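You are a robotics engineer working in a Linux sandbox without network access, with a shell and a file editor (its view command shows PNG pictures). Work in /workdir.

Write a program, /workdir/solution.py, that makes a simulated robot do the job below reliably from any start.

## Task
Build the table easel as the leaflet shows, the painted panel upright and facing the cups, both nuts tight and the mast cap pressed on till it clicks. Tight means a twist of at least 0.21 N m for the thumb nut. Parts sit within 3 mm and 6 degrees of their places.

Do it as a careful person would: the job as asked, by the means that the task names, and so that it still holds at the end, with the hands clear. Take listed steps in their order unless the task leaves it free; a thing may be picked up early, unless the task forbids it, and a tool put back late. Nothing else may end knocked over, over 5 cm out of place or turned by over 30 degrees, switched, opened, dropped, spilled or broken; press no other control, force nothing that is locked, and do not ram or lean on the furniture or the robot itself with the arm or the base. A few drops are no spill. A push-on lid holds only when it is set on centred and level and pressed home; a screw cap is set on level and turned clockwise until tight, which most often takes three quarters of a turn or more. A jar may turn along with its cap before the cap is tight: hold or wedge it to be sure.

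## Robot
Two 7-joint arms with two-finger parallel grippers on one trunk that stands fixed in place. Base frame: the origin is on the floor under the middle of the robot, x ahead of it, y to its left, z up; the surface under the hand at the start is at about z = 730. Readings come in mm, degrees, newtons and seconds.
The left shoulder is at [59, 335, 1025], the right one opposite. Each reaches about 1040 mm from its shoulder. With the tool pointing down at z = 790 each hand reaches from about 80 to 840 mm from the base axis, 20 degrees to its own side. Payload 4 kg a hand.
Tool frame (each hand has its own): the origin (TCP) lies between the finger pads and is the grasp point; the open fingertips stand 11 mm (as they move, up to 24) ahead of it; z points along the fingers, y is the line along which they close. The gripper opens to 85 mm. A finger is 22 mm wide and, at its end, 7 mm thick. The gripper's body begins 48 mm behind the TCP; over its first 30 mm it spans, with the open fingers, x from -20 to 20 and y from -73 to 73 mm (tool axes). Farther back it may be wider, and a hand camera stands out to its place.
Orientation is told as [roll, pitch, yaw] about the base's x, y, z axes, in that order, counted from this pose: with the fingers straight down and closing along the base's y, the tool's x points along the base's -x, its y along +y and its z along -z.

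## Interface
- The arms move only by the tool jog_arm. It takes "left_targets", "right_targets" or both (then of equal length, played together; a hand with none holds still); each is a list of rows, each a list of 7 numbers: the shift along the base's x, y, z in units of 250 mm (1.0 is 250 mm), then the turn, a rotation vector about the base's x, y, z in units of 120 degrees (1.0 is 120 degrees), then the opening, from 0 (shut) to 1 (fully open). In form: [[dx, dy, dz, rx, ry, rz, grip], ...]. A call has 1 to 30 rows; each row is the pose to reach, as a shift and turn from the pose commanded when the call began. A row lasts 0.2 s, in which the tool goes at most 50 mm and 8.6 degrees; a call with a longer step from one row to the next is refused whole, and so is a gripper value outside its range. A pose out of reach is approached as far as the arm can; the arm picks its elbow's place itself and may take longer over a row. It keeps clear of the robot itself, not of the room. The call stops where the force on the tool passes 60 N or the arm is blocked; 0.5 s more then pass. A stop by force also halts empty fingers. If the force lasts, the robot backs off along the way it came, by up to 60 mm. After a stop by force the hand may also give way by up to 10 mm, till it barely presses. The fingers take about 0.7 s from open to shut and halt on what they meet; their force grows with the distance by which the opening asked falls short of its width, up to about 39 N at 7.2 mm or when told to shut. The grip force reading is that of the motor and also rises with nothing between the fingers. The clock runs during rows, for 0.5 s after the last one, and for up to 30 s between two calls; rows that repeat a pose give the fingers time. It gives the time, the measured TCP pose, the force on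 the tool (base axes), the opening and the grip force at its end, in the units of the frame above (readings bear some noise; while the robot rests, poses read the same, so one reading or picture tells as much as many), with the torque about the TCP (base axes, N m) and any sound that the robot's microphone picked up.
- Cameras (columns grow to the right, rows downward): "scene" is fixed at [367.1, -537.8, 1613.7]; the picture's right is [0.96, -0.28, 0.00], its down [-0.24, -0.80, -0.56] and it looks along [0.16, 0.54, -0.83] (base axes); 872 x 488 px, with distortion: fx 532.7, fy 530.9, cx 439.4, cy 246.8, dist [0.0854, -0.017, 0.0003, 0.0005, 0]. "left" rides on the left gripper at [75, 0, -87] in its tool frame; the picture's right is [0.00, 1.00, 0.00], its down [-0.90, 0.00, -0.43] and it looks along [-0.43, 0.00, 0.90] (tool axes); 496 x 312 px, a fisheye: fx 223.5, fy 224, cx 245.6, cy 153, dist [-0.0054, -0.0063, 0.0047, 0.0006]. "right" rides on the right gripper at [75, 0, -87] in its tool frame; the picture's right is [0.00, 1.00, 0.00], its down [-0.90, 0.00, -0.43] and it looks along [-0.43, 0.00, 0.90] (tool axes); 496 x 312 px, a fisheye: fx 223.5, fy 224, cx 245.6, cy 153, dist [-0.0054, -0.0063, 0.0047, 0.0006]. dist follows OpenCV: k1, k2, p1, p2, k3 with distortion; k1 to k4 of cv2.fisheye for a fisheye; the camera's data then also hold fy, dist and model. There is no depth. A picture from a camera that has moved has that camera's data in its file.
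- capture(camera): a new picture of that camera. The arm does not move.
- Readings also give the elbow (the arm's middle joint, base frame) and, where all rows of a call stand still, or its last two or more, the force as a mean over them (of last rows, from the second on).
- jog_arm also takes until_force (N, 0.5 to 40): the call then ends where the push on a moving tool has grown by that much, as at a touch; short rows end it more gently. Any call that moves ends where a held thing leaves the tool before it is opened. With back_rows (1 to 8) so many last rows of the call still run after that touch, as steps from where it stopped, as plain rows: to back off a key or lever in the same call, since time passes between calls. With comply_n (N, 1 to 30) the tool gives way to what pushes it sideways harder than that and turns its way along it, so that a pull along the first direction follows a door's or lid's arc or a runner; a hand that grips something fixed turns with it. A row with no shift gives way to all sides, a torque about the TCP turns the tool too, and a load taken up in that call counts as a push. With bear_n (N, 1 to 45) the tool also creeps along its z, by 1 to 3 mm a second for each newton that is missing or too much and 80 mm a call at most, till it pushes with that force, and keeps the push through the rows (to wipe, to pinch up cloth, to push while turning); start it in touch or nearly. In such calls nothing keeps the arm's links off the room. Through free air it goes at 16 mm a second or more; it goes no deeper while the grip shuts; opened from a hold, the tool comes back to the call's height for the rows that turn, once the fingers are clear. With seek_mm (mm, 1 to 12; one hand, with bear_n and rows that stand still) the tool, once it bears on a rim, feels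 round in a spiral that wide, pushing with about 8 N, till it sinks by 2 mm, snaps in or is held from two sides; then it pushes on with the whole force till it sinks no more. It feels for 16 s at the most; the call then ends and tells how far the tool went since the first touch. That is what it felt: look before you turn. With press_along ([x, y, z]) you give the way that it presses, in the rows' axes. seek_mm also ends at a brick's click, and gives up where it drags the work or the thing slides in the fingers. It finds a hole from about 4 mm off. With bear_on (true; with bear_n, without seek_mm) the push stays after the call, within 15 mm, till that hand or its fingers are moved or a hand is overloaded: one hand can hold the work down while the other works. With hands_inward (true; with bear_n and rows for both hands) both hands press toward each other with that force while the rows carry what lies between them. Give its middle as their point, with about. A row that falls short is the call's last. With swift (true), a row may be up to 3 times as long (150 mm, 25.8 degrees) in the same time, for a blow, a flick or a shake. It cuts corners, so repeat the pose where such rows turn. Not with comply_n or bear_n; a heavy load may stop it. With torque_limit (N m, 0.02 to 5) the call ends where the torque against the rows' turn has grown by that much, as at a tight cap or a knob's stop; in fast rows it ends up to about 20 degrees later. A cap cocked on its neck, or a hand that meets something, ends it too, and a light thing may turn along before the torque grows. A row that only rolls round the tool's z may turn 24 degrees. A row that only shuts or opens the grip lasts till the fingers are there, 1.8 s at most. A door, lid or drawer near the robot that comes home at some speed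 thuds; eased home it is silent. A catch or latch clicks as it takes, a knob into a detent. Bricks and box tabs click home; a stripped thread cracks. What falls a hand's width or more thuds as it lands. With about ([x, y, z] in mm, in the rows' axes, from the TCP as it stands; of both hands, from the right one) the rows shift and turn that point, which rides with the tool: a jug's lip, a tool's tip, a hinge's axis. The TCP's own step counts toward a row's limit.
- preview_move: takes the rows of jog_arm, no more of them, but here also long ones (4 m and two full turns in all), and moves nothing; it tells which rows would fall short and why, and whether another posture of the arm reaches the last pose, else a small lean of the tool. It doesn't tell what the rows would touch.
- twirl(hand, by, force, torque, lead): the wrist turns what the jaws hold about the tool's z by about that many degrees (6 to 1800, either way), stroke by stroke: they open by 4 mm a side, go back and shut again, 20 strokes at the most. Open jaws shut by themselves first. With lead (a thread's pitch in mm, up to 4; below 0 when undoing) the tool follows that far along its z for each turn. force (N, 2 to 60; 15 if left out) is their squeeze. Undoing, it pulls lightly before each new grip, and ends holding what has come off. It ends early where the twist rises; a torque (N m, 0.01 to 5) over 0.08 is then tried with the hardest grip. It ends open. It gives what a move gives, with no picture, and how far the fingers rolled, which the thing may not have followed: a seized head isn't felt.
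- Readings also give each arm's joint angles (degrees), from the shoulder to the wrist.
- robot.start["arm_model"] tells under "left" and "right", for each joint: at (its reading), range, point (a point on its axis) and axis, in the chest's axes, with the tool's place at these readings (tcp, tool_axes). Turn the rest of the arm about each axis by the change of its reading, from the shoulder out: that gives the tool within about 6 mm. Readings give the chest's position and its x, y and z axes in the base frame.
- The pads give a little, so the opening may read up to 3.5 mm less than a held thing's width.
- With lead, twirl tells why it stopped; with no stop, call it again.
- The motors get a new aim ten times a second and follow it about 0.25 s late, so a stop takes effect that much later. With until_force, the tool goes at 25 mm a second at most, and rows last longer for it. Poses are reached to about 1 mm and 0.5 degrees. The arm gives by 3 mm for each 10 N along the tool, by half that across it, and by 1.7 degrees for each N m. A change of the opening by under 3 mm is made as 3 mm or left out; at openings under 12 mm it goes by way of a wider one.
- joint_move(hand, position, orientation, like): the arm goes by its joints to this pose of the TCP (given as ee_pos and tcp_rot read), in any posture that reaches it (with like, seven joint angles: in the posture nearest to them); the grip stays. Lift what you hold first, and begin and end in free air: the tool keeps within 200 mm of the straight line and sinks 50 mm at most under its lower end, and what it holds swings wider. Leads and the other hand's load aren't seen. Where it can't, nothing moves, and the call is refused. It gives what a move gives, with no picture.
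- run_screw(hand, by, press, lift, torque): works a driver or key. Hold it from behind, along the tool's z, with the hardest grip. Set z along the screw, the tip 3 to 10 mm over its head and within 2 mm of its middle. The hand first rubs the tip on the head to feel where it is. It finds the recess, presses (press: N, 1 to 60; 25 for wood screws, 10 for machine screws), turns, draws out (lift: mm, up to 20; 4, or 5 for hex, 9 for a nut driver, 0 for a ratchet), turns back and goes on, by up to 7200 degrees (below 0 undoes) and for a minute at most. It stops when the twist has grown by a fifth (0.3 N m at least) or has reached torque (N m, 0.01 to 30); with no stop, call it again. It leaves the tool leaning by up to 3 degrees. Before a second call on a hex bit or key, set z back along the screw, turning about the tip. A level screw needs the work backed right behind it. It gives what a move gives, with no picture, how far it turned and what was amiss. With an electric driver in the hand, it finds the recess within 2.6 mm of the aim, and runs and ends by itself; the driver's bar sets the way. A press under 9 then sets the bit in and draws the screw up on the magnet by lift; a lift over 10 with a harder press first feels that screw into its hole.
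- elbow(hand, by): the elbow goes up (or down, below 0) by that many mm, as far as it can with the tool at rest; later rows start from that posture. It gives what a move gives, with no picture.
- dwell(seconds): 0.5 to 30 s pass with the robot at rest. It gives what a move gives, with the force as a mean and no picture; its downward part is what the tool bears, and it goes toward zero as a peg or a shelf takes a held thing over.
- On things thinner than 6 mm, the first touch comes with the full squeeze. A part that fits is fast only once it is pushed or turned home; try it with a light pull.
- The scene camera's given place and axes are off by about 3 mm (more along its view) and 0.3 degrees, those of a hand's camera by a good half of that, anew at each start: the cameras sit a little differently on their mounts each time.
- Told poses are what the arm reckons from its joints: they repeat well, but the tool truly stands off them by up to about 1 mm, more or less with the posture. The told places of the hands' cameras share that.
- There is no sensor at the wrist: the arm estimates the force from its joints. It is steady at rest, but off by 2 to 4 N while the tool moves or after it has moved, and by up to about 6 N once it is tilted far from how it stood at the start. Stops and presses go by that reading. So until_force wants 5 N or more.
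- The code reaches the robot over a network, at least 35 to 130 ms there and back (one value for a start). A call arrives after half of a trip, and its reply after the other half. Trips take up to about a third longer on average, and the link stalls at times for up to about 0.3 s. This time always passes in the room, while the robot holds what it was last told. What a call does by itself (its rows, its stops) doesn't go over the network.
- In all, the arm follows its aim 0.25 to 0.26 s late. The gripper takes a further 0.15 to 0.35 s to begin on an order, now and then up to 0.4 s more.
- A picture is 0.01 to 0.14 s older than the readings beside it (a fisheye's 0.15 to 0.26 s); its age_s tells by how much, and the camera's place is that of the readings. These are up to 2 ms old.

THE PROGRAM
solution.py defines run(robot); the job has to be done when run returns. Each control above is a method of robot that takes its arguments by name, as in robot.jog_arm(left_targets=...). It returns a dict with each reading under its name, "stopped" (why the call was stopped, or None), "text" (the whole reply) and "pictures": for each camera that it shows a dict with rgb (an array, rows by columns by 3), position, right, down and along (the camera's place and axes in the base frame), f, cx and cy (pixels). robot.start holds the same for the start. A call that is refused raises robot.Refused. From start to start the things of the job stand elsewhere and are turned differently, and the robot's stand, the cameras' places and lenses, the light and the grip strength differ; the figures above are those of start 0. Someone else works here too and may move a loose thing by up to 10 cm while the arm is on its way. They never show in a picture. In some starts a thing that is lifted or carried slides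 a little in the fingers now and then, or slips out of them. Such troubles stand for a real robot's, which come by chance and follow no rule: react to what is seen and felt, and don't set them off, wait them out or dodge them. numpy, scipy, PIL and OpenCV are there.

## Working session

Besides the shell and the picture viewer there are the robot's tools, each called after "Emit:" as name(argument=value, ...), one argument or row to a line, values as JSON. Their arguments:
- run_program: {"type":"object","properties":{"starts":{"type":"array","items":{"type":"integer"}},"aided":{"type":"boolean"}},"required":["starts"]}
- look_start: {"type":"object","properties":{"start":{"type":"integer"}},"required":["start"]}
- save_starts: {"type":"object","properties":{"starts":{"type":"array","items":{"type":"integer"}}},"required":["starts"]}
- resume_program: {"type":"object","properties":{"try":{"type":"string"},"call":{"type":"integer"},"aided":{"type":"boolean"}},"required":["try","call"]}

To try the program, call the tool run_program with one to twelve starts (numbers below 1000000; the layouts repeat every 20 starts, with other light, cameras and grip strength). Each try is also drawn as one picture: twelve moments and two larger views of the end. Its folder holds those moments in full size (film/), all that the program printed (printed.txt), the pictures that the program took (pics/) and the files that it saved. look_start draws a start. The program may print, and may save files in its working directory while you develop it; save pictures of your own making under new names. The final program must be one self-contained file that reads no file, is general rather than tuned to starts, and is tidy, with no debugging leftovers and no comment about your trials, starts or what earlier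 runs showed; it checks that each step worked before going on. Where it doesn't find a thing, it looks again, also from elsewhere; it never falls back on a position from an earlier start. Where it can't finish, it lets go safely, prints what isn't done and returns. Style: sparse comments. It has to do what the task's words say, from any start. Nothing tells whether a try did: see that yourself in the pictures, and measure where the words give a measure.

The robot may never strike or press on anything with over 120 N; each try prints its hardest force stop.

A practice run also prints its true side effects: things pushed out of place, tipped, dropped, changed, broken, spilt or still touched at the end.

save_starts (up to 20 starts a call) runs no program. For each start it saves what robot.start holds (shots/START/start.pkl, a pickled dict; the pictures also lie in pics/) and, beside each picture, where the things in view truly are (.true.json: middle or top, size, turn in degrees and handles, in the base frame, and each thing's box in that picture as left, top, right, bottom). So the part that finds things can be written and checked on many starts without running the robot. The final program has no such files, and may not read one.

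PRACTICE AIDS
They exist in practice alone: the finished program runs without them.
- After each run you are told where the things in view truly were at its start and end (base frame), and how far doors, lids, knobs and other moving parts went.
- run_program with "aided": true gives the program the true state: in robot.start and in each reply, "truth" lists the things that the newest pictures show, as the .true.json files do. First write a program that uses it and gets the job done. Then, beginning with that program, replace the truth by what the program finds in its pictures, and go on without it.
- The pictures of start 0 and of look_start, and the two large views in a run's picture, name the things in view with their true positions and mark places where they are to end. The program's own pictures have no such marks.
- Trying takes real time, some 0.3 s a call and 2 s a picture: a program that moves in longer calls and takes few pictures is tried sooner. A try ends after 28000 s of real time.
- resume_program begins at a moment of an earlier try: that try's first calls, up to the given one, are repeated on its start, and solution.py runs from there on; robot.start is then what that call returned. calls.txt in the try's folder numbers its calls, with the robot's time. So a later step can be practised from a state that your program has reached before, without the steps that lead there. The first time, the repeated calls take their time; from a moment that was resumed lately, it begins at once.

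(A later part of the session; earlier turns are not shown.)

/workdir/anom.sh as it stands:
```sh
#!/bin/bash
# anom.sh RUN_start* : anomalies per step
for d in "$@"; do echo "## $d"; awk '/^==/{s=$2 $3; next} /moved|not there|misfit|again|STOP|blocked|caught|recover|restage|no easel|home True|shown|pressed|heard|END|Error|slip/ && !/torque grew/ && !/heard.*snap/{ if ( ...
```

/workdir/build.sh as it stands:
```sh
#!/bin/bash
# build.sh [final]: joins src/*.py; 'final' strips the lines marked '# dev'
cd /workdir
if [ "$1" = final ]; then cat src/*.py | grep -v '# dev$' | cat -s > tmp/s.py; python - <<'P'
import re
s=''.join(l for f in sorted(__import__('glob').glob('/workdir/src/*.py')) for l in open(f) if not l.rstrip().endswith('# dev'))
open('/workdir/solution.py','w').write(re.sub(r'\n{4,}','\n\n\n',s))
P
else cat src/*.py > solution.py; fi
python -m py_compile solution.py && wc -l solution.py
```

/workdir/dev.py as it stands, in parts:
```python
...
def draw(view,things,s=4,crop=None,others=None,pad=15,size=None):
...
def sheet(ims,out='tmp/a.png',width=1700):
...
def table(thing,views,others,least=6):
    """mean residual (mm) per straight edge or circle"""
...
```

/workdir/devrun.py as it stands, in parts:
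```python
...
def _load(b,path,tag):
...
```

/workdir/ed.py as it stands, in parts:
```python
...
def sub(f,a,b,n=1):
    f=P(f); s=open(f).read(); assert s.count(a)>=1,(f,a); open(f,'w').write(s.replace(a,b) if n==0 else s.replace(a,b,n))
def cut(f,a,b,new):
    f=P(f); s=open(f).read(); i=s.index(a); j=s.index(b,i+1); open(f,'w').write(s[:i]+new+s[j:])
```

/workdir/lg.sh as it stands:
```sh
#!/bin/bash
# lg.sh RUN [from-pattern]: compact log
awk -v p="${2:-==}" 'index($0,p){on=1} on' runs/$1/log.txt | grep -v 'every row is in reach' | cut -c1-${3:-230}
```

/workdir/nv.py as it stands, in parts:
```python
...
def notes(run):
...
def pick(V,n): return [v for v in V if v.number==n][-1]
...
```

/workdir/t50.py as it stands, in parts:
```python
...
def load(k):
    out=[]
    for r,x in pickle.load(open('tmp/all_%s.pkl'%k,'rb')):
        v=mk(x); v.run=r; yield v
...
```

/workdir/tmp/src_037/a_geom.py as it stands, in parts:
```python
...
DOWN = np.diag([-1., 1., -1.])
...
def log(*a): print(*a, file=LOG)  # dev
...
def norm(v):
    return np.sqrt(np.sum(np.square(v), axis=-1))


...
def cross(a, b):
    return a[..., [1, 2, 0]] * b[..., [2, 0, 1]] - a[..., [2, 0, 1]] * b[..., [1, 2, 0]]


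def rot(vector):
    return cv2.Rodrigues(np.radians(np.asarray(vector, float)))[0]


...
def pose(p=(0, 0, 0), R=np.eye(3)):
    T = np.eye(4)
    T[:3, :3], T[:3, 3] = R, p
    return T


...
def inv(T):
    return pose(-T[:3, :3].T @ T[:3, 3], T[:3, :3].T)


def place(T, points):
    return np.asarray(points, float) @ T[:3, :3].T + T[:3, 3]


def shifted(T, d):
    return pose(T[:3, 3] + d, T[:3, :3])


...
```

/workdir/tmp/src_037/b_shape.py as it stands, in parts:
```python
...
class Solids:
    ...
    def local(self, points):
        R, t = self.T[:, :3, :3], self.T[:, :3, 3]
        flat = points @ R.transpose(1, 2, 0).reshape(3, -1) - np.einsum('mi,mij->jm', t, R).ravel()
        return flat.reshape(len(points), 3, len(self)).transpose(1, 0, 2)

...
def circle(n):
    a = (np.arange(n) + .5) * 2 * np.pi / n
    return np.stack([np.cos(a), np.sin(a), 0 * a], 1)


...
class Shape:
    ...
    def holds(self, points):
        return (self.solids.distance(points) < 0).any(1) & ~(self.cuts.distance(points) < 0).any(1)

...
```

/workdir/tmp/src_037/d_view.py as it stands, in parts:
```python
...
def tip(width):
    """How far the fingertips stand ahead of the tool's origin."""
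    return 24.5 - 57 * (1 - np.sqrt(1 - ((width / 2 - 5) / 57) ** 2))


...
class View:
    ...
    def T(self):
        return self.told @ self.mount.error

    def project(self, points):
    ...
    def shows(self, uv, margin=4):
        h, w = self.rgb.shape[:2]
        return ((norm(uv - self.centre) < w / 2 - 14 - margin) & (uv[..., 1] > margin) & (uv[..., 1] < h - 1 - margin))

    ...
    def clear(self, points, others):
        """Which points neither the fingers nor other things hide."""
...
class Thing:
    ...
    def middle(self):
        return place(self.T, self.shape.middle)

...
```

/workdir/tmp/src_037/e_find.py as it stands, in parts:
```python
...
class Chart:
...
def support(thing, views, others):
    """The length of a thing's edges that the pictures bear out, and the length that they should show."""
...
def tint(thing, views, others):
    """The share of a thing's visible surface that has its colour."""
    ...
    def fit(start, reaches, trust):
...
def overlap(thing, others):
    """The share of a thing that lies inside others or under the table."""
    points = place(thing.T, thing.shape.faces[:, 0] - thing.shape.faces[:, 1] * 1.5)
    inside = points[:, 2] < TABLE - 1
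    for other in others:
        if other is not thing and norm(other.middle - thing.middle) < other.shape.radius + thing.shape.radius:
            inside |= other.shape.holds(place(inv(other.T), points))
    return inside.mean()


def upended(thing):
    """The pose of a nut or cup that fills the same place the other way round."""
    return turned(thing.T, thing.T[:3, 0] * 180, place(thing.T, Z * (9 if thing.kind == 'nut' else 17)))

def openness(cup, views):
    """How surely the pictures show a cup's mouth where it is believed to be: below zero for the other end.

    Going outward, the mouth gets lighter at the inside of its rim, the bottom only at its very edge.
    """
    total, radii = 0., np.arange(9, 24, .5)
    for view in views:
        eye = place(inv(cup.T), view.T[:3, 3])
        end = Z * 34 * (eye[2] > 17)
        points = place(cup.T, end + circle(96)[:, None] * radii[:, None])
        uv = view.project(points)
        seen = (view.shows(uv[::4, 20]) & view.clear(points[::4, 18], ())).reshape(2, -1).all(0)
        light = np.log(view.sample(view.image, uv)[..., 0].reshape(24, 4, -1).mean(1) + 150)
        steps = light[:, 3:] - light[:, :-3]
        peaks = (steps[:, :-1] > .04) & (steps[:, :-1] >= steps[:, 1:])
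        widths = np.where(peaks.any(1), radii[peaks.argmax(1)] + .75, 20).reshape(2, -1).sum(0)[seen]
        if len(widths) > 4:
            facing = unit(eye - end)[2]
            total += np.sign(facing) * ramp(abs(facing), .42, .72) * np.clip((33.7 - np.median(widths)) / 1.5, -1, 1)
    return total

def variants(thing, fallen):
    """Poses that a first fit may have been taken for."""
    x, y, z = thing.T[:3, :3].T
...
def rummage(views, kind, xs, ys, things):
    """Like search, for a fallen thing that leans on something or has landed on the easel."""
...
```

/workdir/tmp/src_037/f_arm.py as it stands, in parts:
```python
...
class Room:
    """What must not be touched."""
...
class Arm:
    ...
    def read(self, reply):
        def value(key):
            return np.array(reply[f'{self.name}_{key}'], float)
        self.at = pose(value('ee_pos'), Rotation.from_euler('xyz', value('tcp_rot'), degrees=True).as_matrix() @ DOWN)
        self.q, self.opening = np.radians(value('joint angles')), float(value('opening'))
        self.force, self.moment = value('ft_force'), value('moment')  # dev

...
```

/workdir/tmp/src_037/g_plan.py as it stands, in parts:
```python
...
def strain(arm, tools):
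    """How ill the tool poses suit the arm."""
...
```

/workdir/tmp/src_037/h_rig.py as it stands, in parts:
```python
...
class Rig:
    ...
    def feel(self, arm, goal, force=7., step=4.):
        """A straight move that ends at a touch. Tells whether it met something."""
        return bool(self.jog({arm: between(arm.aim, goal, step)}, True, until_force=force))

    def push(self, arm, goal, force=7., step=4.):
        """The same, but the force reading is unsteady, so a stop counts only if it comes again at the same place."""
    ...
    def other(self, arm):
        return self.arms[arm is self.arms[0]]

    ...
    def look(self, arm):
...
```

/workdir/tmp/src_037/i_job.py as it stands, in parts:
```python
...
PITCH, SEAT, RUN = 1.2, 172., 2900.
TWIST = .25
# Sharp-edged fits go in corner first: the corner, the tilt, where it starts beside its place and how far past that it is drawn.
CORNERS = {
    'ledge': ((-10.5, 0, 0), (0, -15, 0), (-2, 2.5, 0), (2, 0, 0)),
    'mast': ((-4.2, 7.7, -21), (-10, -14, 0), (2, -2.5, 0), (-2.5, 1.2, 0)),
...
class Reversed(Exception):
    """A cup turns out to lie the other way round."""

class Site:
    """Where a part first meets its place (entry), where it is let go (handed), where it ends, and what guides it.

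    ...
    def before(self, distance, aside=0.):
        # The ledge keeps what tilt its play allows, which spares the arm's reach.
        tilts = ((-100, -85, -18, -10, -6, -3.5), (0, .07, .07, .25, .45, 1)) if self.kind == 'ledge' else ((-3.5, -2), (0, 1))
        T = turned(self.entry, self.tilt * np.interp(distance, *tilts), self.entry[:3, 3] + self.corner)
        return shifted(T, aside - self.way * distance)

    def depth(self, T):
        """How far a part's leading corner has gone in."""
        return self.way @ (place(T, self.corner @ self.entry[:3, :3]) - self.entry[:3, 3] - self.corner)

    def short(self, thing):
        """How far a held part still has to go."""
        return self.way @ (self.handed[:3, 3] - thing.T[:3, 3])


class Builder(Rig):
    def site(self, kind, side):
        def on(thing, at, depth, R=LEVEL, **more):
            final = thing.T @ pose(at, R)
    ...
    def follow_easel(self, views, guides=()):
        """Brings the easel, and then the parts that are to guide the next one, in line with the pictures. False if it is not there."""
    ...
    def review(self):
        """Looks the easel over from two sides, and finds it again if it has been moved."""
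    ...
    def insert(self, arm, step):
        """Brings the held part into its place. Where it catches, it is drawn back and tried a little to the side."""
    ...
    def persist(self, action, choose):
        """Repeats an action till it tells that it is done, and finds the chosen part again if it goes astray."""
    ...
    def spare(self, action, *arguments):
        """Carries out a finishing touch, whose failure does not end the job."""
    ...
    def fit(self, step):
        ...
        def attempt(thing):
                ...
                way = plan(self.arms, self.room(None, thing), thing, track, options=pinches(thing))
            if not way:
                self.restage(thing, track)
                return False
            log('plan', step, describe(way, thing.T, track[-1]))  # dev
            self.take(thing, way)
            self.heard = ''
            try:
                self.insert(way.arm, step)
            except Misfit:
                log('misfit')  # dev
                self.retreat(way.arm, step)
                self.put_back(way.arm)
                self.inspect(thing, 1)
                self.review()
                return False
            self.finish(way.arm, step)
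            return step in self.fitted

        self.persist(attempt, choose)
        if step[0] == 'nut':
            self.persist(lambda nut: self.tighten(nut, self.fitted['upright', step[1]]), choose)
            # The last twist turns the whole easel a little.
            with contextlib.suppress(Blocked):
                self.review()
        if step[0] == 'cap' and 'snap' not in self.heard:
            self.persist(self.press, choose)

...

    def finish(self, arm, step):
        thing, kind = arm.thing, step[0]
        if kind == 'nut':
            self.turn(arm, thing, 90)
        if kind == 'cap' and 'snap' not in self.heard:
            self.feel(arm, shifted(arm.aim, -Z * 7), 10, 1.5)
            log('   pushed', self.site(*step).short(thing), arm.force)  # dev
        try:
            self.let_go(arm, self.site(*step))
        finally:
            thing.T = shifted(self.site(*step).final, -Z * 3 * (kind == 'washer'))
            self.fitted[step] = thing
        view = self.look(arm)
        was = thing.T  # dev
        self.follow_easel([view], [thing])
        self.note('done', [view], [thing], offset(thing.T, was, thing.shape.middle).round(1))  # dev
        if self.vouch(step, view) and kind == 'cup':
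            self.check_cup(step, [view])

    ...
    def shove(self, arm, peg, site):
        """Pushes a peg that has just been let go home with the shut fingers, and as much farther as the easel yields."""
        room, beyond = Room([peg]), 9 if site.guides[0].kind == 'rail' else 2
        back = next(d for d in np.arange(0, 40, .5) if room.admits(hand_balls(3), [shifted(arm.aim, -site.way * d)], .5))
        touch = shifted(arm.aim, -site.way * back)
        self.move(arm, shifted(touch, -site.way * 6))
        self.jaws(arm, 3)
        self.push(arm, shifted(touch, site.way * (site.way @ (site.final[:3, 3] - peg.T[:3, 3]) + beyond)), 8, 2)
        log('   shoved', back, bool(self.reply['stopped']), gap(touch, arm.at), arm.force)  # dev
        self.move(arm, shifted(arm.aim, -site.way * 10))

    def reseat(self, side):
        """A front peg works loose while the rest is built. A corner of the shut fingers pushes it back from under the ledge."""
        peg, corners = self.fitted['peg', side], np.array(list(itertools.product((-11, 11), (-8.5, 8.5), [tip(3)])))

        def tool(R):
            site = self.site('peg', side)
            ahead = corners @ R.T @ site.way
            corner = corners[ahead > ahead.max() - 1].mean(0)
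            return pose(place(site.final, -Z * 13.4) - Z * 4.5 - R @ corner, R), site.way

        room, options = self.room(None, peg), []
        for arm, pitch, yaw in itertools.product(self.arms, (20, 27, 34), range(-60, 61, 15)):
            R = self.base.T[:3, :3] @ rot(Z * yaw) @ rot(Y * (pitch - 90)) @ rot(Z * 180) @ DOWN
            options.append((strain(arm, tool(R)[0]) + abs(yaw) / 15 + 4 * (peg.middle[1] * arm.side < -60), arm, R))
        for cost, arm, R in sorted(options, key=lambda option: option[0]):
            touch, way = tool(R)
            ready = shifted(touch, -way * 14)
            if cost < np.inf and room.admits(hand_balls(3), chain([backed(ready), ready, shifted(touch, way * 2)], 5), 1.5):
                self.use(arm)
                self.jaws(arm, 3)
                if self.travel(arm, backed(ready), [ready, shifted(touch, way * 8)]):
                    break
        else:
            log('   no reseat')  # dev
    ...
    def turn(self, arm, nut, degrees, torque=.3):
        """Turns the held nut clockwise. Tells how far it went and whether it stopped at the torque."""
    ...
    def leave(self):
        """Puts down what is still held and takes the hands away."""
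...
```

View /workdir/tmp/a.png

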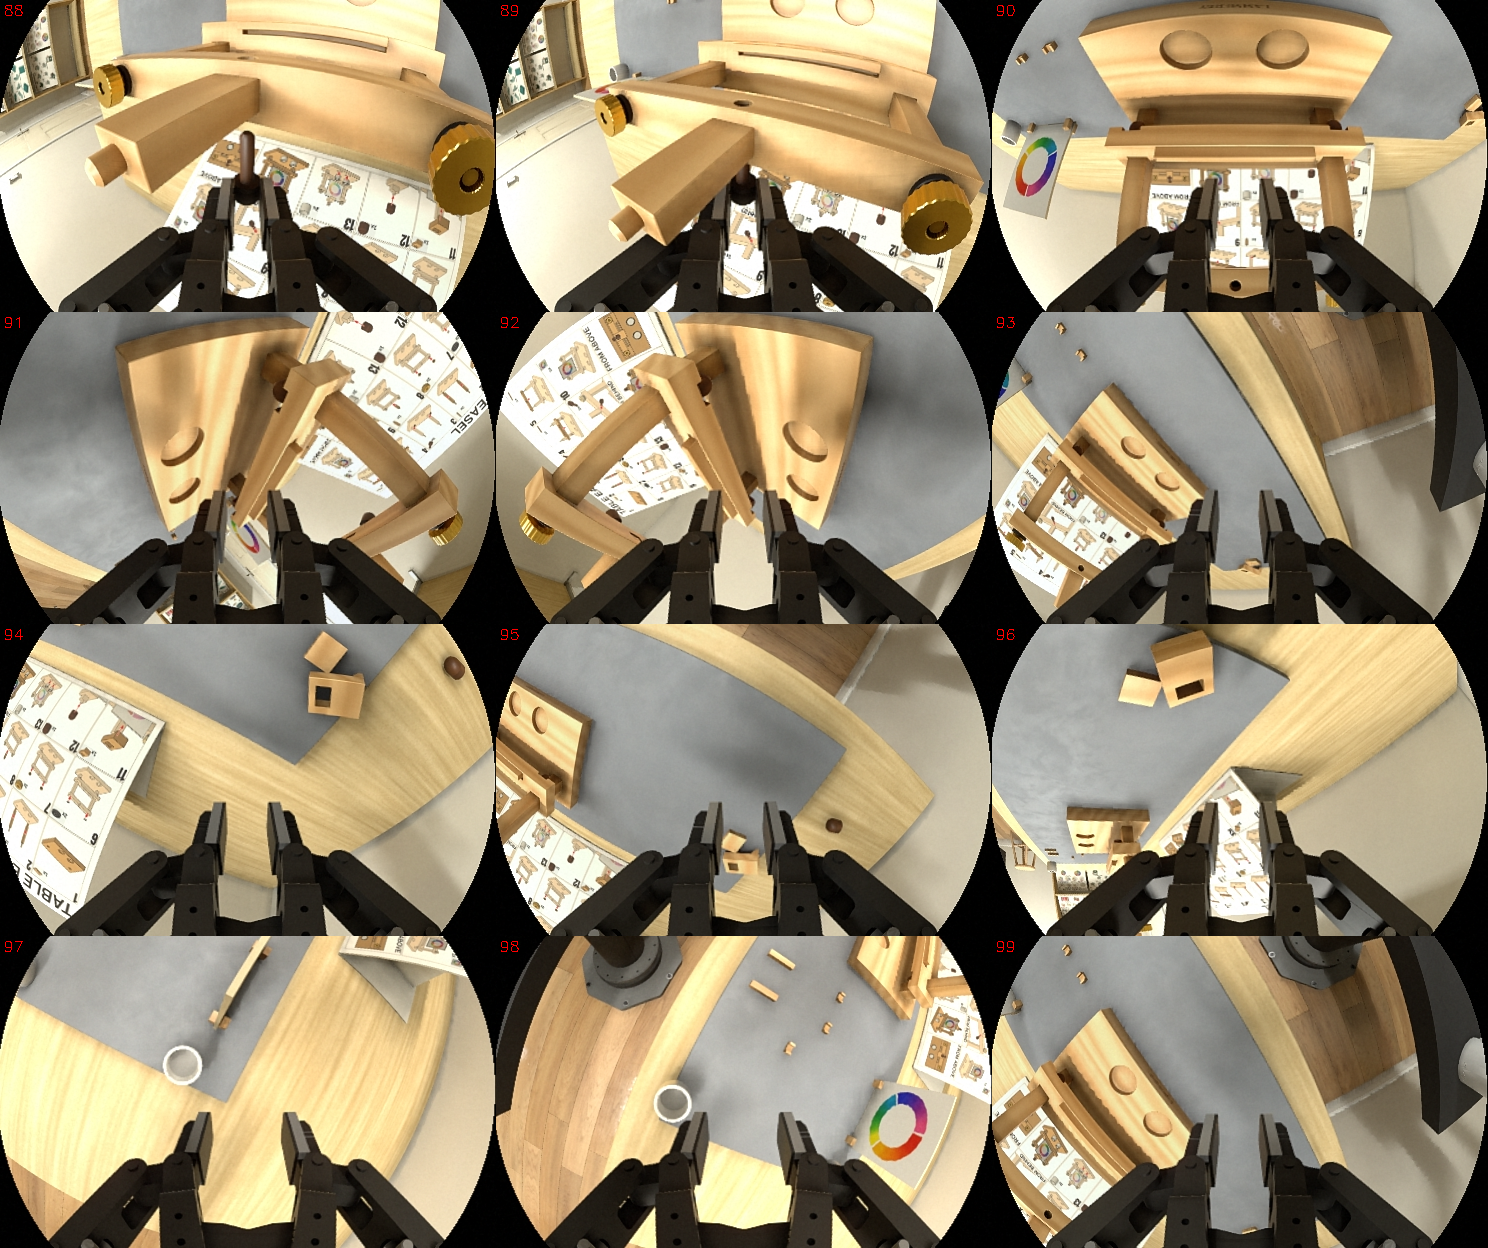

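```bash
cd /workdir && cat devrun.py; echo ----; cat exp_park.py; echo ----; cat trial.py; cat > t60.py <<'E'
from nv import *
V=notes('037_start107')
views=[pick(V,n) for n in range(90,100)]
t=views[-1].focus[0]; things=[x for x in views[-1].things if x is not t]
print(t.middle, t.T[:3,2])
L=[x for x in things if x.kind=='leaflet'][0]; print(L.T, place(inv(L.T),t.middle), overlap(t,things))
ims=[]
for v in views:
    s=support(t,[v],things); print(v.number, s.round(0), round(tint(t,[v],things),2), v.T[:3,3].round())
    if s[1]>0: ims.append(draw(v,[t],crop=[t],others=things,pad=25,size=400).copy())
sheet(ims)
E
python t60.py; grep -n "leaflet" src/c_parts.py
```

```text
# exec'd at the beginning of run() in dev builds: state dumps, tracebacks
import pickle as _pk, traceback as _tb, time as _tm, resource as _rs
_START={485.8:0,510.0:1,478.2:2,537.3:3,444.1:4,489.9:5,482.6:6,493.1:7,509.9:8,453.8:9,454.6:10,449.4:11,433.2:12,487.6:13,523.0:14,486.1:15,501.3:16,517.5:18,483.2:19}
def _dump(b,tag):
    st=dict(t=b.reply['t'],things=[(t.kind,t.T,t.checked,t.fallen) for t in b.things],fitted={k:b.things.index(t) for k,t in b.fitted.items() if t in b.things},
        arms=[(a.aim,a.grip,a.mount.error,a.mount.grey,a.mount.patch) for a in b.arms],shots=getattr(b,'shots',-1))
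    with open('states.pkl','ab') as f: _pk.dump((tag,st),f)
def _load(b,path,tag):
    with open(path,'rb') as f:
        while True:
            k,st=_pk.load(f)
            if k==tag: break
    b.things=[]
    for kind,T,c,fa in st['things']:
        t=Thing(kind,T); t.checked,t.fallen=c,fa; b.things.append(t)
    b.fitted={k:b.things[i] for k,i in st['fitted'].items()}; b.mat,b.base=b.things[:2]
    for a,(aim,g,e,grey,patch) in zip(b.arms,st['arms']): a.aim,a.grip,a.mount.error,a.mount.grey,a.mount.patch=aim,g,e,grey,patch
    b.shots=st['shots']
_fit0=Builder.fit
def _fit(s,step):
    _dump(s,step); log('== %s t=%.1f cpu=%.0f mem=%d'%(step,s.reply['t'],_tm.process_time(),_rs.getrusage(0).ru_maxrss/1024)); return _fit0(s,step)
Builder.fit=_fit
_build0=Builder.build
def _build(s):
    try: return _build0(s)
    except Failed: raise
    except Exception: log(_tb.format_exc()); raise Failed('crash')
Builder.build=_build
----
import pickle
_init0=Builder.__init__
class _P:
    def __init__(s,r,st): s._r=r; s.start=st
    def __getattr__(s,k): return getattr(s._r,k)
def _init(s,robot):
    t=robot.start['t']; n,run,tag=(91,'028',('peg',-1)) if t<300 else (103,'030',('cup',-1))
    _init0(s,_P(robot,pickle.load(open('/workdir/shots/%d/start.pkl'%n,'rb'))))
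    _load(s,'/workdir/runs/%s_start%d/states.pkl'%(run,n),tag); s.read(robot.start); s.t0=t
    for a in s.arms: a.aim,a.grip,a.trail=a.at,max(a.opening,3),[a.at]
Builder.__init__=_init
def _b(s):
    log('t0',s.t0,[np.degrees(a.q).round() for a in s.arms])
    if 1000<s.t0<1105:
        for side in SIDES: s.spare(s.reseat,side)
    s.leave(); s.review()
Builder.build=_b
----
G=globals(); G['G']=G; exec(open('/workdir/devrun.py').read(), G)
n=_START.get(round(robot.start['left_ee_pos'][0],1))
log('start',n)
34:    'leaflet': Shape('white', [box(1, 222, (0, 295))]),
50:    'leaflet': ([rot(Y * 30)], [], 360),Traceback (most recent call last):
  File "/workdir/t60.py", line 4, in <module>
    t=views[-1].focus[0]; things=[x for x in views[-1].things if x is not t]
      ~~~~~~~~~~~~~~~^^^
IndexError: list index out of range
```

```bash
cd /workdir && cat > t60.py <<'E'
from nv import *
V=notes('037_start107')
views=[pick(V,n) for n in range(90,100)]
things=views[-1].things
print([t.kind for t in things])
xs,ys=np.array([[683],[104]])+[-220,220]
t,=rummage(views,'peg',xs,ys,things)
print(t.middle, t.T[:3,2])
L=[x for x in things if x.kind=='leaflet'][0]; print(L.T, place(inv(L.T),t.middle), overlap(t,things))
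ims=[]
for v in views:
    s=support(t,[v],things); print(v.number, s.round(0), round(tint(t,[v],things),2), v.T[:3,3].round())
    if s[1]>0: ims.append(draw(v,[t],crop=[t],others=things,pad=25,size=400).copy())
sheet(ims)
E
python t60.py
```

```text
['mat', 'base', 'leaflet', 'panel', 'ledge', 'upright', 'upright', 'rail', 'mast', 'clamp', 'peg', 'peg', 'cap', 'nut', 'nut', 'washer', 'washer', 'cup', 'cup', 'block', 'feet', 'cradle', 'cradle', 'cradle', 'bar', 'bar']Traceback (most recent call last):
  File "/workdir/t60.py", line 7, in <module>
    t,=rummage(views,'peg',xs,ys,things)
    ^^
ValueError: not enough values to unpack (expected 1, got 0)
```

```bash
cd /workdir && cat > t60.py <<'E'
from nv import *
V=notes('037_start107')
views=[pick(V,n) for n in range(90,100)]
things=views[-1].things
p=np.array([841,234,767.])
L=[x for x in things if x.kind=='leaflet'][0]; print(L.T.round(2), place(inv(L.T),p))
ims=[]
for v in views:
    uv=v.project(p[None]); ok=v.shows(uv)[0] and v.clear(p[None],things)[0]
    print(v.number, ok, v.T[:3,3].round())
    if ok:
        im=cv2.resize(cv2.getRectSubPix(v.rgb,(80,80),tuple(map(float,uv[0]))),(400,400),interpolation=cv2.INTER_CUBIC)[...,::-1].copy(); cv2.circle(im,(200,200),3,(0,255,0),-1); ims.append(im)
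if ims: cv2.imwrite('tmp/a.png',np.hstack(ims))
E
python t60.py
```

```text
[[  0.87  -0.01   0.5  803.81]
 [  0.01   1.     0.01 162.8 ]
 [ -0.5   -0.     0.87 730.54]
 [  0.     0.     0.     1.  ]] [14.59 70.8  50.56]
90 False [476. 107. 900.]
91 False [524. 277. 860.]
92 False [525. -61. 861.]
93 False [345.   8. 962.]
94 False [610. 428. 963.]
95 False [422. 376. 995.]
96 False [590. 592. 903.]
97 False [ 685. -283.  993.]
98 False [ 415. -233.  993.]
99 False [413.  56. 994.]
```

```bash
cd /workdir && cat > e1.py <<'E'
from ed import *
sub('e','''    """The share of a thing that lies inside others or under the table."""''','''    """The share of a thing that lies inside others, under the table or behind the leaflet, whose drawings look like the parts."""''')
sub('e','''            inside |= other.shape.holds(place(inv(other.T), points))
    return inside.mean()''','''            local = place(inv(other.T), points)
            if other.kind == 'leaflet':
                local[:, 0] = np.minimum(local[:, 0], 0)
            inside |= other.shape.holds(local)
    return inside.mean()''')
sub('e','''else 17)))

def openness''','''else 17)))


def openness''')
sub('e','''    return total

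def variants''','''    return total


def variants''')
sub('i','''the other way round."""

class Site''','''the other way round."""


class Site''')
sub('i','''        return self.way @ (self.handed[:3, 3] - thing.T[:3, 3])
''','''        return self.way @ (self.handed[:3, 3] - thing.T[:3, 3])

    def meets(self, thing):
        """Whether a part is in line with its place, and close to it or in it."""
        return norm(cross(thing.T[:3, 3] - self.entry[:3, 3], self.way)) < 12 and self.depth(thing.T) > -self.lead - 30
''')
sub('i','''                self.insert(way.arm, step)
            except Misfit:''','''                self.insert(way.arm, step)
                self.engage(way.arm, step)
            except Astray:
                # A part that slips out at its very place may well stay there, if a little behind the hand.
                if not self.site(*step).meets(thing):
                    raise
                log('   slipped in place %.1f' % self.site(*step).depth(thing.T))  # dev
                thing.T = shifted(thing.T, -self.site(*step).way * 6)
            except Misfit:''')
sub('i','''    def finish(self, arm, step):
        thing, kind = arm.thing, step[0]
        if kind == 'nut':
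            self.turn(arm, thing, 90)
        if kind == 'cap' and 'snap' not in self.heard:
            self.feel(arm, shifted(arm.aim, -Z * 7), 10, 1.5)
            log('   pushed', self.site(*step).short(thing), arm.force)  # dev
''','''    def engage(self, arm, step):
        """Starts a nut on its thread, or the cap on its pin, before it is let go."""
        if step[0] == 'nut':
            self.turn(arm, arm.thing, 90)
        if step[0] == 'cap' and 'snap' not in self.heard:
            self.feel(arm, shifted(arm.aim, -Z * 7), 10, 1.5)
            log('   pushed', self.site(*step).short(arm.thing), arm.force)  # dev

    def finish(self, arm, step):
        thing, kind = arm.thing, step[0]
''')
sub('i','''        self.persist(attempt, choose)
        if step[0] == 'nut':''','''        self.persist(attempt, choose)
        if step[0] == 'peg' and self.proud(step[1]) > 3:
            self.spare(self.reseat, step[1])
        if step[0] == 'nut':''')
cut('i','''    def reseat(self, side):''','''        for cost, arm, R in sorted(options, key=lambda option: option[0]):
            touch, way = tool(R)''','''    def proud(self, side):
        """How far a fitted peg was last seen to stand out of its seat."""
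        site = self.site('peg', side)
        return site.way @ (site.final[:3, 3] - self.fitted['peg', side].T[:3, 3])

    def reseat(self, side):
        """Pushes a peg back in with a corner of the shut fingers, which also fits under the ledge."""
        peg, corners = self.fitted['peg', side], np.array(list(itertools.product((-11, 11), (-8.5, 8.5), [tip(3)])))

        def tool(R):
            site = self.site('peg', side)
            ahead = corners @ R.T @ site.way
            corner = corners[ahead > ahead.max() - 1].mean(0)
            return pose(place(site.final, -Z * 13.4) - Z * 4.5 - R @ corner, R), site.way

        room, options, run_up = self.room(None, peg), [], max(14, self.proud(side) + 6)
        for arm, a, b in itertools.product(self.arms, range(-60, 61, 15), (-70, -63, -56) if side else (0, 180)):
            R = self.base.T[:3, :3] @ (rot(Z * a) @ rot(Y * b) @ rot(Z * 180) if side else rot(X * a) @ rot(Z * b)) @ DOWN
            options.append((strain(arm, tool(R)[0]) + abs(a) / 15 + 4 * (peg.middle[1] * arm.side < -60), arm, R))
''')
E
cat ed.py; python e1.py; grep -n -A48 "def reseat" src/i_job.py | tail -36; grep -n "def holds" -A6 src/b_shape.py
```

```text
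def P(f): return '/workdir/src/'+[n for n in __import__('os').listdir('/workdir/src') if n.startswith(f)][0]
def sub(f,a,b,n=1):
    f=P(f); s=open(f).read(); assert s.count(a)>=1,(f,a); open(f,'w').write(s.replace(a,b) if n==0 else s.replace(a,b,n))
def cut(f,a,b,new):
    f=P(f); s=open(f).read(); i=s.index(a); j=s.index(b,i+1); open(f,'w').write(s[:i]+new+s[j:])
769-            options.append((strain(arm, tool(R)[0]) + abs(a) / 15 + 4 * (peg.middle[1] * arm.side < -60), arm, R))
770-        for cost, arm, R in sorted(options, key=lambda option: option[0]):
771-            touch, way = tool(R)
772-            ready = shifted(touch, -way * 14)
773-            if cost < np.inf and room.admits(hand_balls(3), chain([backed(ready), ready, shifted(touch, way * 2)], 5), 1.5):
774-                self.use(arm)
775-                self.jaws(arm, 3)
776-                if self.travel(arm, backed(ready), [ready, shifted(touch, way * 8)]):
777-                    break
778-        else:
779-            log('   no reseat')  # dev
780-            return
781-        view = self.look(arm)
782-        if self.follow_easel([view], [self.fitted['upright', side]]):
783-            touch, way = tool(R)
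784-            ready = shifted(touch, -way * 14)
785-            self.move(arm, ready)
786-            self.push(arm, shifted(touch, way * 2), 8, 2)
787-            log('   reseat', arm.name, R[:, 2].round(2), bool(self.reply['stopped']), offset(arm.at, touch, np.zeros(3))[:3], arm.force)  # dev
788-            self.feel(arm, ready, 15)
789-            self.jog({arm: between(arm.aim, withdrawn(arm, arm.aim))})
790-            self.note('reseated', [view, self.look(arm)], [peg])  # dev
791-
792-    def overhead(self, point, lean, yaws):
793-        """The arms, the nearer first, with tool axes that lean so far toward the shoulder over a point."""
794-        for arm in sorted(self.arms, key=lambda a: norm(a.shoulder - point)):
795-            inward = unit((arm.shoulder - point) * [1, 1, 0])
796-            axes = [rot(cross(Z, inward) * lean) @ swing(-X, inward) @ rot(Z * yaw) @ DOWN for yaw in yaws]
797-            if arm.stretch(pose(point + Z * 20, axes[0])) < REACH:
798-                yield from ((arm, R) for R in axes)
799-
800-    def press(self, cap):
801-        """Presses the cap home with the fingertips."""
802-        top = place(cap.T, Z * sum(cap.shape.dome))
803-        for arm, R in itertools.chain(*(self.overhead(top + Z * 15, lean, (0, 180)) for lean in range(0, 36, 7))):
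804-            tool = pose(top - R[:, 2] * tip(3), R)
142:    def holds(self, points):
143-        return (self.solids.distance(points) < 0).any(1) & ~(self.cuts.distance(points) < 0).any(1)
144-
145-    def hides(self, eye, points):
146-        enter, leave = self.solids.spans(eye, points)
147-        length = np.maximum(leave - enter, 0)
148-        if len(self.cuts):
```

```bash
cd /workdir && cat > e1.py <<'E'
from ed import *
sub('i','ready = shifted(touch, -way * 14)','ready = shifted(touch, -way * run_up)',0)
sub('i',"if self.follow_easel([view], [self.fitted['upright', side]]):\n            touch","if self.follow_easel([view], self.site('peg', side).guides):\n            touch")
sub('i','''            self.push(arm, shifted(touch, way * 2), 8, 2)
''','''            self.push(arm, shifted(touch, way * GIVE[abs(side)]), 8, 2)
            peg.T = self.site('peg', side).final
''')
sub('i','''        room, beyond = Room([peg]), 9 if site.guides[0].kind == 'rail' else 2
''','''        room, beyond = Room([peg]), GIVE[site.guides[0].kind]
''')
sub('i',"GIVE[abs(side)]","GIVE[guide.kind]")
sub('i',"self.follow_easel([view], self.site('peg', side).guides):","self.follow_easel([view], [guide]):")
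sub('i','''        view = self.look(arm)
        if self.follow_easel([view], [guide]):''','''        view, guide = self.look(arm), self.site('peg', side).guides[0]
        if self.follow_easel([view], [guide]):''')
sub('i','''TWIST = .25
''','''TWIST = .25
# How far the parts that take a peg give way under a push.
GIVE = {'upright': 2., 'rail': 9.}
''')
E
python e1.py; ./build.sh; cat > exp_peg.py <<'E'
import pickle
_init0=Builder.__init__
class _P:
    def __init__(s,r,st): s._r=r; s.start=st
    def __getattr__(s,k): return getattr(s._r,k)
def _init(s,robot):
    _init0(s,_P(robot,pickle.load(open('/workdir/shots/107/start.pkl','rb'))))
    _load(s,'/workdir/runs/037_start107/states.pkl',('peg',0)); s.read(robot.start)
    for a in s.arms: a.trail=[a.aim]
Builder.__init__=_init
_probe0=Builder.probe
def _probe(s,arm,site,depth,aside):
    if depth>12 and not hasattr(s,'forced'):
        s.forced=1
        try:
            s.feel(arm, site.before(-12, aside) @ inv(arm.hold), 6, 2)
        except Astray:
            log('real slip'); raise
        log('forced slip'); arm.thing.T=shifted(arm.thing.T,site.way*3); raise Astray
    return _probe0(s,arm,site,depth,aside)
Builder.probe=_probe
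def _b(s):
    s.fit(('peg',0)); log('proud',s.proud(0))
    s.spare(s.reseat,0)
    s.leave(); s.review(); log('proud',s.proud(0))
Builder.build=_b
E
echo "exec(open('/workdir/exp_peg.py').read(), G)" >> trial.py; cat all10.sh
```

```text
2812 solution.py
(python t10.py 0 1 2 3 4 5 6 7 8 9 > tmp/o1.txt 2>&1 &  python t10.py 10 11 12 13 14 15 16 17 18 19 > tmp/o2.txt 2>&1; wait); cat tmp/o1.txt tmp/o2.txt | sed "s/, /,/g; s/'//g; s/\[(61[01],5[456],76[78],0)\]//; s/L \[[^]]*\]//; s/blk \[(57[0-3],42[678],74[12],0)\]//"
```

Emit:
save_starts(
  starts=[107],
)

```text
shots/107: start.pkl, pics/000_scene.true.json, pics/000_right.true.json, pics/000_left.true.json
```

Emit:
resume_program(
  try="037_start107",
  call=408,
)

```text
start 107: the program ran to its end; ended at 825 s after 42 calls; force stops 0; side effects: none; picture: runs/039_start107/film.png
truly, at the start (base frame, mm): easel upright middle [602.0, 290.0, 752.0], turned -90.0 degrees; thick washer middle [465.0, -85.0, 752.0], turned -90.0 degrees; white water cup middle [430.0, -291.0, 759.0], turned -87.0 degrees; easel upright middle [602.0, 346.0, 752.0], turned -90.0 degrees; thick washer middle [465.0, -135.0, 752.0], turned -90.0 degrees; white water cup middle [689.0, -304.0, 759.0], turned 99.0 degrees; dark peg middle [553.0, -75.0, 750.0], turned -90.0 degrees; dark peg middle [553.0, -127.0, 750.0], turned -90.0 degrees; dark peg middle [537.0, -179.0, 750.0], turned -90.0 degrees; grooved ledge middle [475.0, 105.0, 757.0], turned -90.0 degrees; easel cross rail middle [590.0, 410.0, 753.0], turned 0.0 degrees; short mast middle [512.0, 477.0, 749.0], turned -90.0 degrees; painted panel middle [698.0, -195.0, 817.0], turned -90.0 degrees; panel clamp middle [648.0,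 507.0, 752.0], turned -145.0 degrees; thumb nut middle [539.0, -338.0, 744.0], turned 177.0 degrees; thumb nut middle [633.0, -249.0, 749.0], turned 79.0 degrees
truly, at the end (base frame, mm): easel upright middle [660.0, 15.0, 850.0], turned -92.0 degrees; thick washer middle [660.0, 15.0, 938.0], turned -80.0 degrees; white water cup middle [430.0, -291.0, 759.0], turned -87.0 degrees; easel upright middle [660.0, 195.0, 850.0], turned -92.0 degrees; thick washer middle [660.0, 195.0, 938.0], turned -78.0 degrees; white water cup middle [689.0, -304.0, 759.0], turned 99.0 degrees; dark peg middle [664.0, 105.0, 926.0], turned -90.0 degrees; grooved ledge middle [653.0, 105.0, 818.0], turned -90.0 degrees; easel cross rail middle [659.0, 106.0, 925.0], turned -90.0 degrees; short mast middle [659.0, 106.0, 958.0], turned -90.0 degrees; painted panel middle [697.0, -195.0, 817.0], turned -90.0 degrees; panel clamp middle [648.0, 508.0, 752.0], turned -144.0 degrees; thumb nut middle [660.0, 195.0, 947.0], turned 19.0 degrees; thumb nut middle [660.0, 15.0, 947.0], turned 77.0 degrees; mast cap middle [528.0, 600.0, 741.0], turned 13.0 degrees
```

```bash
cd /workdir && bash lg.sh 039_start107 "==" 170; (bash all10.sh > tmp/all10.txt 2>&1 &) ; W=44 bash anom.sh 037_start104 037_start109 037_start110 037_start112 | cut -c1-700
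```

```text
== ('peg', 0) t=760.3 cpu=1 mem=88
   unwound left [ -5.  18.  29.  76.  -9.  88. 153.] [-43.  20. -28.  75.   9.  88. 136.] 3.4s (0.43588989435404907, 0.22360677504773452)
plan ('peg', 0) left w15.2 [ 0.  0. -9.] c13.6 (z[ 0.1 -0.3 -1. ] x[-1.  -0.  -0.1] s625) (z[ 0.1 -0.5 -0.9] x[-1.  -0.1 -0.1] s625) [24. 24.]
773 take #[85] peg m0.72 [ 0.8 -0.9  0.1 -0.  -0.  -2.6]
   grip 15.9 15.2 [ 0.47  0.39  0.49 -0.04 -0.2  -0.22] [ 0.37  0.09 -0.01]
783 sight #[87] peg m0.75 rail m0.78 hold [ 0.6 -0.1  0.3  0.   0.1  0.1] site [-0.4 -0.4 -0.  -0.1  0.  -0.2]
785 sight #[88] peg m0.74 rail m0.77 hold [-0.   0.  -0.  -0.   0.1  0. ] site [-0.  -0.  -0.  -0.1  0.  -0. ]
788 probe #[89] peg m0.58 rail m0.72 False depth 11.2/11.0 yield 0.1 [-1.5  0.6  1. ]
forced slip
   slipped in place 15.6
   shoved 18.0 False (28.087963818404283, 0.1684477834922395) [ 3.1 -4.2  0.5]
   STOP stopped in row 2 (left hand): the held thing left the tool; the commanded pose is now the measured one []
801 done #[90] peg m0.64 [-0.4  0.3 -0.  -0.   0.1  0.2]
proud -0.5046025850679827
   reseat left [ 0.   -0.26 -0.97] False [-6.93  0.37  0.74] [ 3.1 -3.   0.1]
812 reseated #[91, 92] peg m0.50
   miss [-0.33 -1.05 -0.59  0.13 -0.04  0.06]
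820 review #[93, 94] base m0.81 upright m0.56 upright m0.64 peg m0.04 peg m0.00 ledge m0.71 rail m0.75 washer m0.00 washer m0.19 nut m0.58 nut m0.00 mast m0.69 peg m0.51
proud -0.06943133903973839
END 825.0 []
## 037_start104

('peg',1) |restage peg right w15.2 [ 0. 0. -9.] c12.9 (|188 recover #[35, 36] peg m0.69
('ledge',0) | slip? 0.17 0.62 [ 1.7 -1.1 -5.1 2.7 0.3 0.7| moved ledge 22 185 390 10 [ 1.7 -1.1 -5.1 2
('mast',0) | slip? 0.29 0.46 [ 2.5 -0.6 -2.3 0.3 3.6 -0.| moved mast 93 195 425 9 [ 2.5 -0.6 -2.3 0.3| home True left 8.9 off [-0.1 0.1 0. ] [0.5 
('panel',0) | moved panel 72 130 268 0 [-1.7 -0. -0.1 0. | caught -4.3 [ 1. -0.1 2.5]| slip? 0.62 0.65 [ 0.2 -2.7 -2.3 -4.3 -0.2 -| slip? 0.56 0.34 [ 1.4 -19.3 -8.6 -17.2 -1.3| caught -4.5 [ 1.5 -1.4 2.3]| slip? 0.55 0.30 [ 0.6 -3. -2.2 -4.3 -0.5 -0| home True left 4.7 off [-0.9 0.4 0. ] [1.6 | slip? 0.53 0.39 [ 0.1 -3.5 -2.5 -4.6 -0.1 -| slip? 0.82 0.72 [-0.4 -4.3 -3.4 -5.3 0.2 0.| home True left 4.1 off [-0.6 1.1 -0. ] [ 0.| slip? 0.80 0.73 [ 0.4 -2.9 -2.2 -4.2 -0.2 -| slip? 0.80 0.68 [-0.8 -4.4 -2.7 -5.1 0.7 0.| caught -4.1 [ 1. -0.4 3.2]| slip? 0.78 0.71 [ 0.4 -2.5 -2.1 -3.9 -0.3 -| slip? 0.81 0.70 [-0.3 -3.4 -2.8 -4.6 0.2 0.| home True left 4.1 off [-0.2 -0.9 0. ] [0.4| slip? 0.79 0.72 
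('cap',0) | slip? 0.75 0.41 [-0.4 0.4 1.8 0.9 0.9 -0. ]
('cup',1) |END 1785.1 []
## 037_start109
|restage cup left w38 [ 0. 0. 25.] c9.2 (z[ 0| slip? 0.44 0.24 [-0.4 0.4 -1.6 0.6 1.1 0.1]
('upright',1) | slip? 0.43 0.40 [-0.3 0.1 -2.3 0.1 -0.2 -0.| home True left 2.0 off [-0.2 0.2 -0. ] [-1.
('ledge',0) | STOP stopped in row 3 (left hand): the held|290 recover #[47, 48] ledge m0.80
('nut',-1) | heard thud| STOP stopped in row 15 (left hand): the hel|484 recover #[76, 77] nut m0.56
('nut',1) |blocked|841 recover #[95, 96] nut m0.65| slip? 0.52 0.55 [-0.1 -0. 0.3 -0.2 -2.9 0. | slip? 0.82 0.55 [-0.2 0. 0.4 -0. -3.5 0. ]| caught 0.1 [-1.4 0.2 4.4]
('peg',0) | STOP stopped in row 2 (left hand): the held
('panel',0) | moved panel -6 203 436 3 [-2.1 -0. -0.1 0.2| STOP stopped in row 7 (right hand): the hel|1214 recover #[124, 125] panel m0.78| slip? 0.79 0.62 [ 0.2 7.6 2.1 9.2 -0.2 -0.2| moved panel -14 221 368 11 [-3.9 0.7 0. -0.
('cup',1) | moved washer 5 31 137 1 [-0.3 3.2 -0.2 -0.1| shown washer 19 53| shown washer 57 150| shown mast 2 5|END 1562.5 []
## 037_start110

('upright',1) |restage upright left w20 [ 0. 0. 80.] c6.0 (
('ledge',0) | STOP stopped in row 5 (right hand): the hel|273 recover #[43, 44] ledge m0.75|346 recover #[51, 52] ledge m0.80
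('nut',-1) | moved washer -2 8 41 0 [-0.5 2.6 -0.1 -0. -
('mast',0) |restage mast left w22 [ 0. 0. 32.] c7.9 (z[ 
('peg',0) | STOP stopped in row 2 (left hand): the held
('panel',0) | moved panel 53 130 226 1 [-2.3 0.5 -0.2 0. | moved panel -8 130 282 2 [-4.2 -0.7 0. 0.1 
('cap',0) |1124 recover #[128, 129] cap m0.34| slip? 0.11 0.24 [ 0.1 -0.4 -5.5 -12.7 -3.4 | moved cap -14 10 203 0 [ 0.1 -0.4 -5.5 -12.| slip? 0.56 0.26 [-0.2 0.4 -3.6 14.4 3.9 -0.| shown base 438 940| caught 1.2 [-1.4 -0.2 4.8]| caught 1.2 [-1. -0.8 5.9]| slip? 0.63 0.31 [-0.1 0.4 -3.4 15.2 4.3 -0.| caught 0.9 [-2. 0.3 2.1]| caught 0.9 [-1.3 -1. 5.7]| caught 0.9 [-2.5 -0.4 0.6]| slip? 0.72 0.37 [ 0.1 -0.6 -3.1 16.2 4.5 -0| shown base 510 1054| caught 1.0 [-0.1 -0.1 0.8]| caught -1.2 [-1.2 -0.2 -1.6]| caught 0.5 [-0.5 -0.8 0.9]| slip? 0.81 0.34 [ 0.1 -0.3 -3.2 -11.3 -3.2 | shown base 490 1053| caught -1.2 [ 0. 0.8 -0.6]| caught 1.0 [-2.2 -1.2 4.2]| caught 1.0 [-1.3 0.5 3.3]| slip? 0.74 0.32 
('cup',1) |END 2049.0 []
## 037_start112

('upright',-1) |45 not there #[12] upright m0.05|57 recover #[13, 14] upright m0.87
('upright',1) |restage upright left w20 [ 0. 0. 80.] c6.0 (
('washer',-1) | slip? 0.83 0.33 [ 1.4 0.9 -1. -0.1 0.1 0. ]
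('nut',1) | moved upright 21 40 84 3 [-1.8 0.6 -0. -0.4| moved washer -2 13 45 0 [ 0.8 -2.5 0.1 0. 0
('peg',0) | STOP stopped in row 2 (right hand): the hel
('panel',0) | moved panel 44 139 274 0 [-2.1 -0.1 -0.1 0.| slip? 0.79 0.65 [ 0.3 -3.5 -1.6 -4.2 -0.1 0| slip? 0.71 0.46 [-0.3 -4.8 -0.1 -2.8 0.4 -0| moved panel -30 104 276 1 [-4.3 -2.2 -0. 0.
('cap',0) | STOP stopped in row 3 (right hand): the hel
('cup',-1) | home True left 7.3 off [ 0.4 -0.6 0. ] [ 1.| slip? 0.16 0.34 [-1.2 -0.6 0.6 3.1 -5.9 0.4| moved cup 42 74 274 4 [-1.2 -0.9 0.3 3.8 -6| home True left 5.6 off [-1. -0.9 -0. ] [0.5| slip? 0.30 0.34 [ 0.9 0.4 -0.2 6.8 -11.3 0.| home True left 4.7 off [-1.6 -0.6 -0. ] [ 0| slip? 0.70 0.29 [ 1.1 0.8 0.1 7. -11.8 1. ]| home True left 5.6 off [-0.8 -0.7 -0. ] [1.| slip? 0.84 0.25 [-1. -0.5 -1.7 1.9 -3.7 0.3| home True left 3.4 off [-2.3 -0.8 -0. ] [-0| slip? 0.69 0.27 [ 0.8 0.7 0.5 5.5 -10. 0.6]|misfit| slip? 0.56 0.22 [ 1.8 0.7 -0.3 2.6 -12.6 0.|1159 recover #[132, 133] cup m0.60
('cup',1) |restage cup right w38 [ 0. 0. 18.] c8.0 (z[-| slip? 0.78 0.36 [ 1.5 -0.2 -0.4 0. 9.4 -0.1|1280 again #[152] cup m0.83| moved peg 11 27 54 2 [ 2.7 0.1 -0.2 -0. -0.|END 1327.1 []
```

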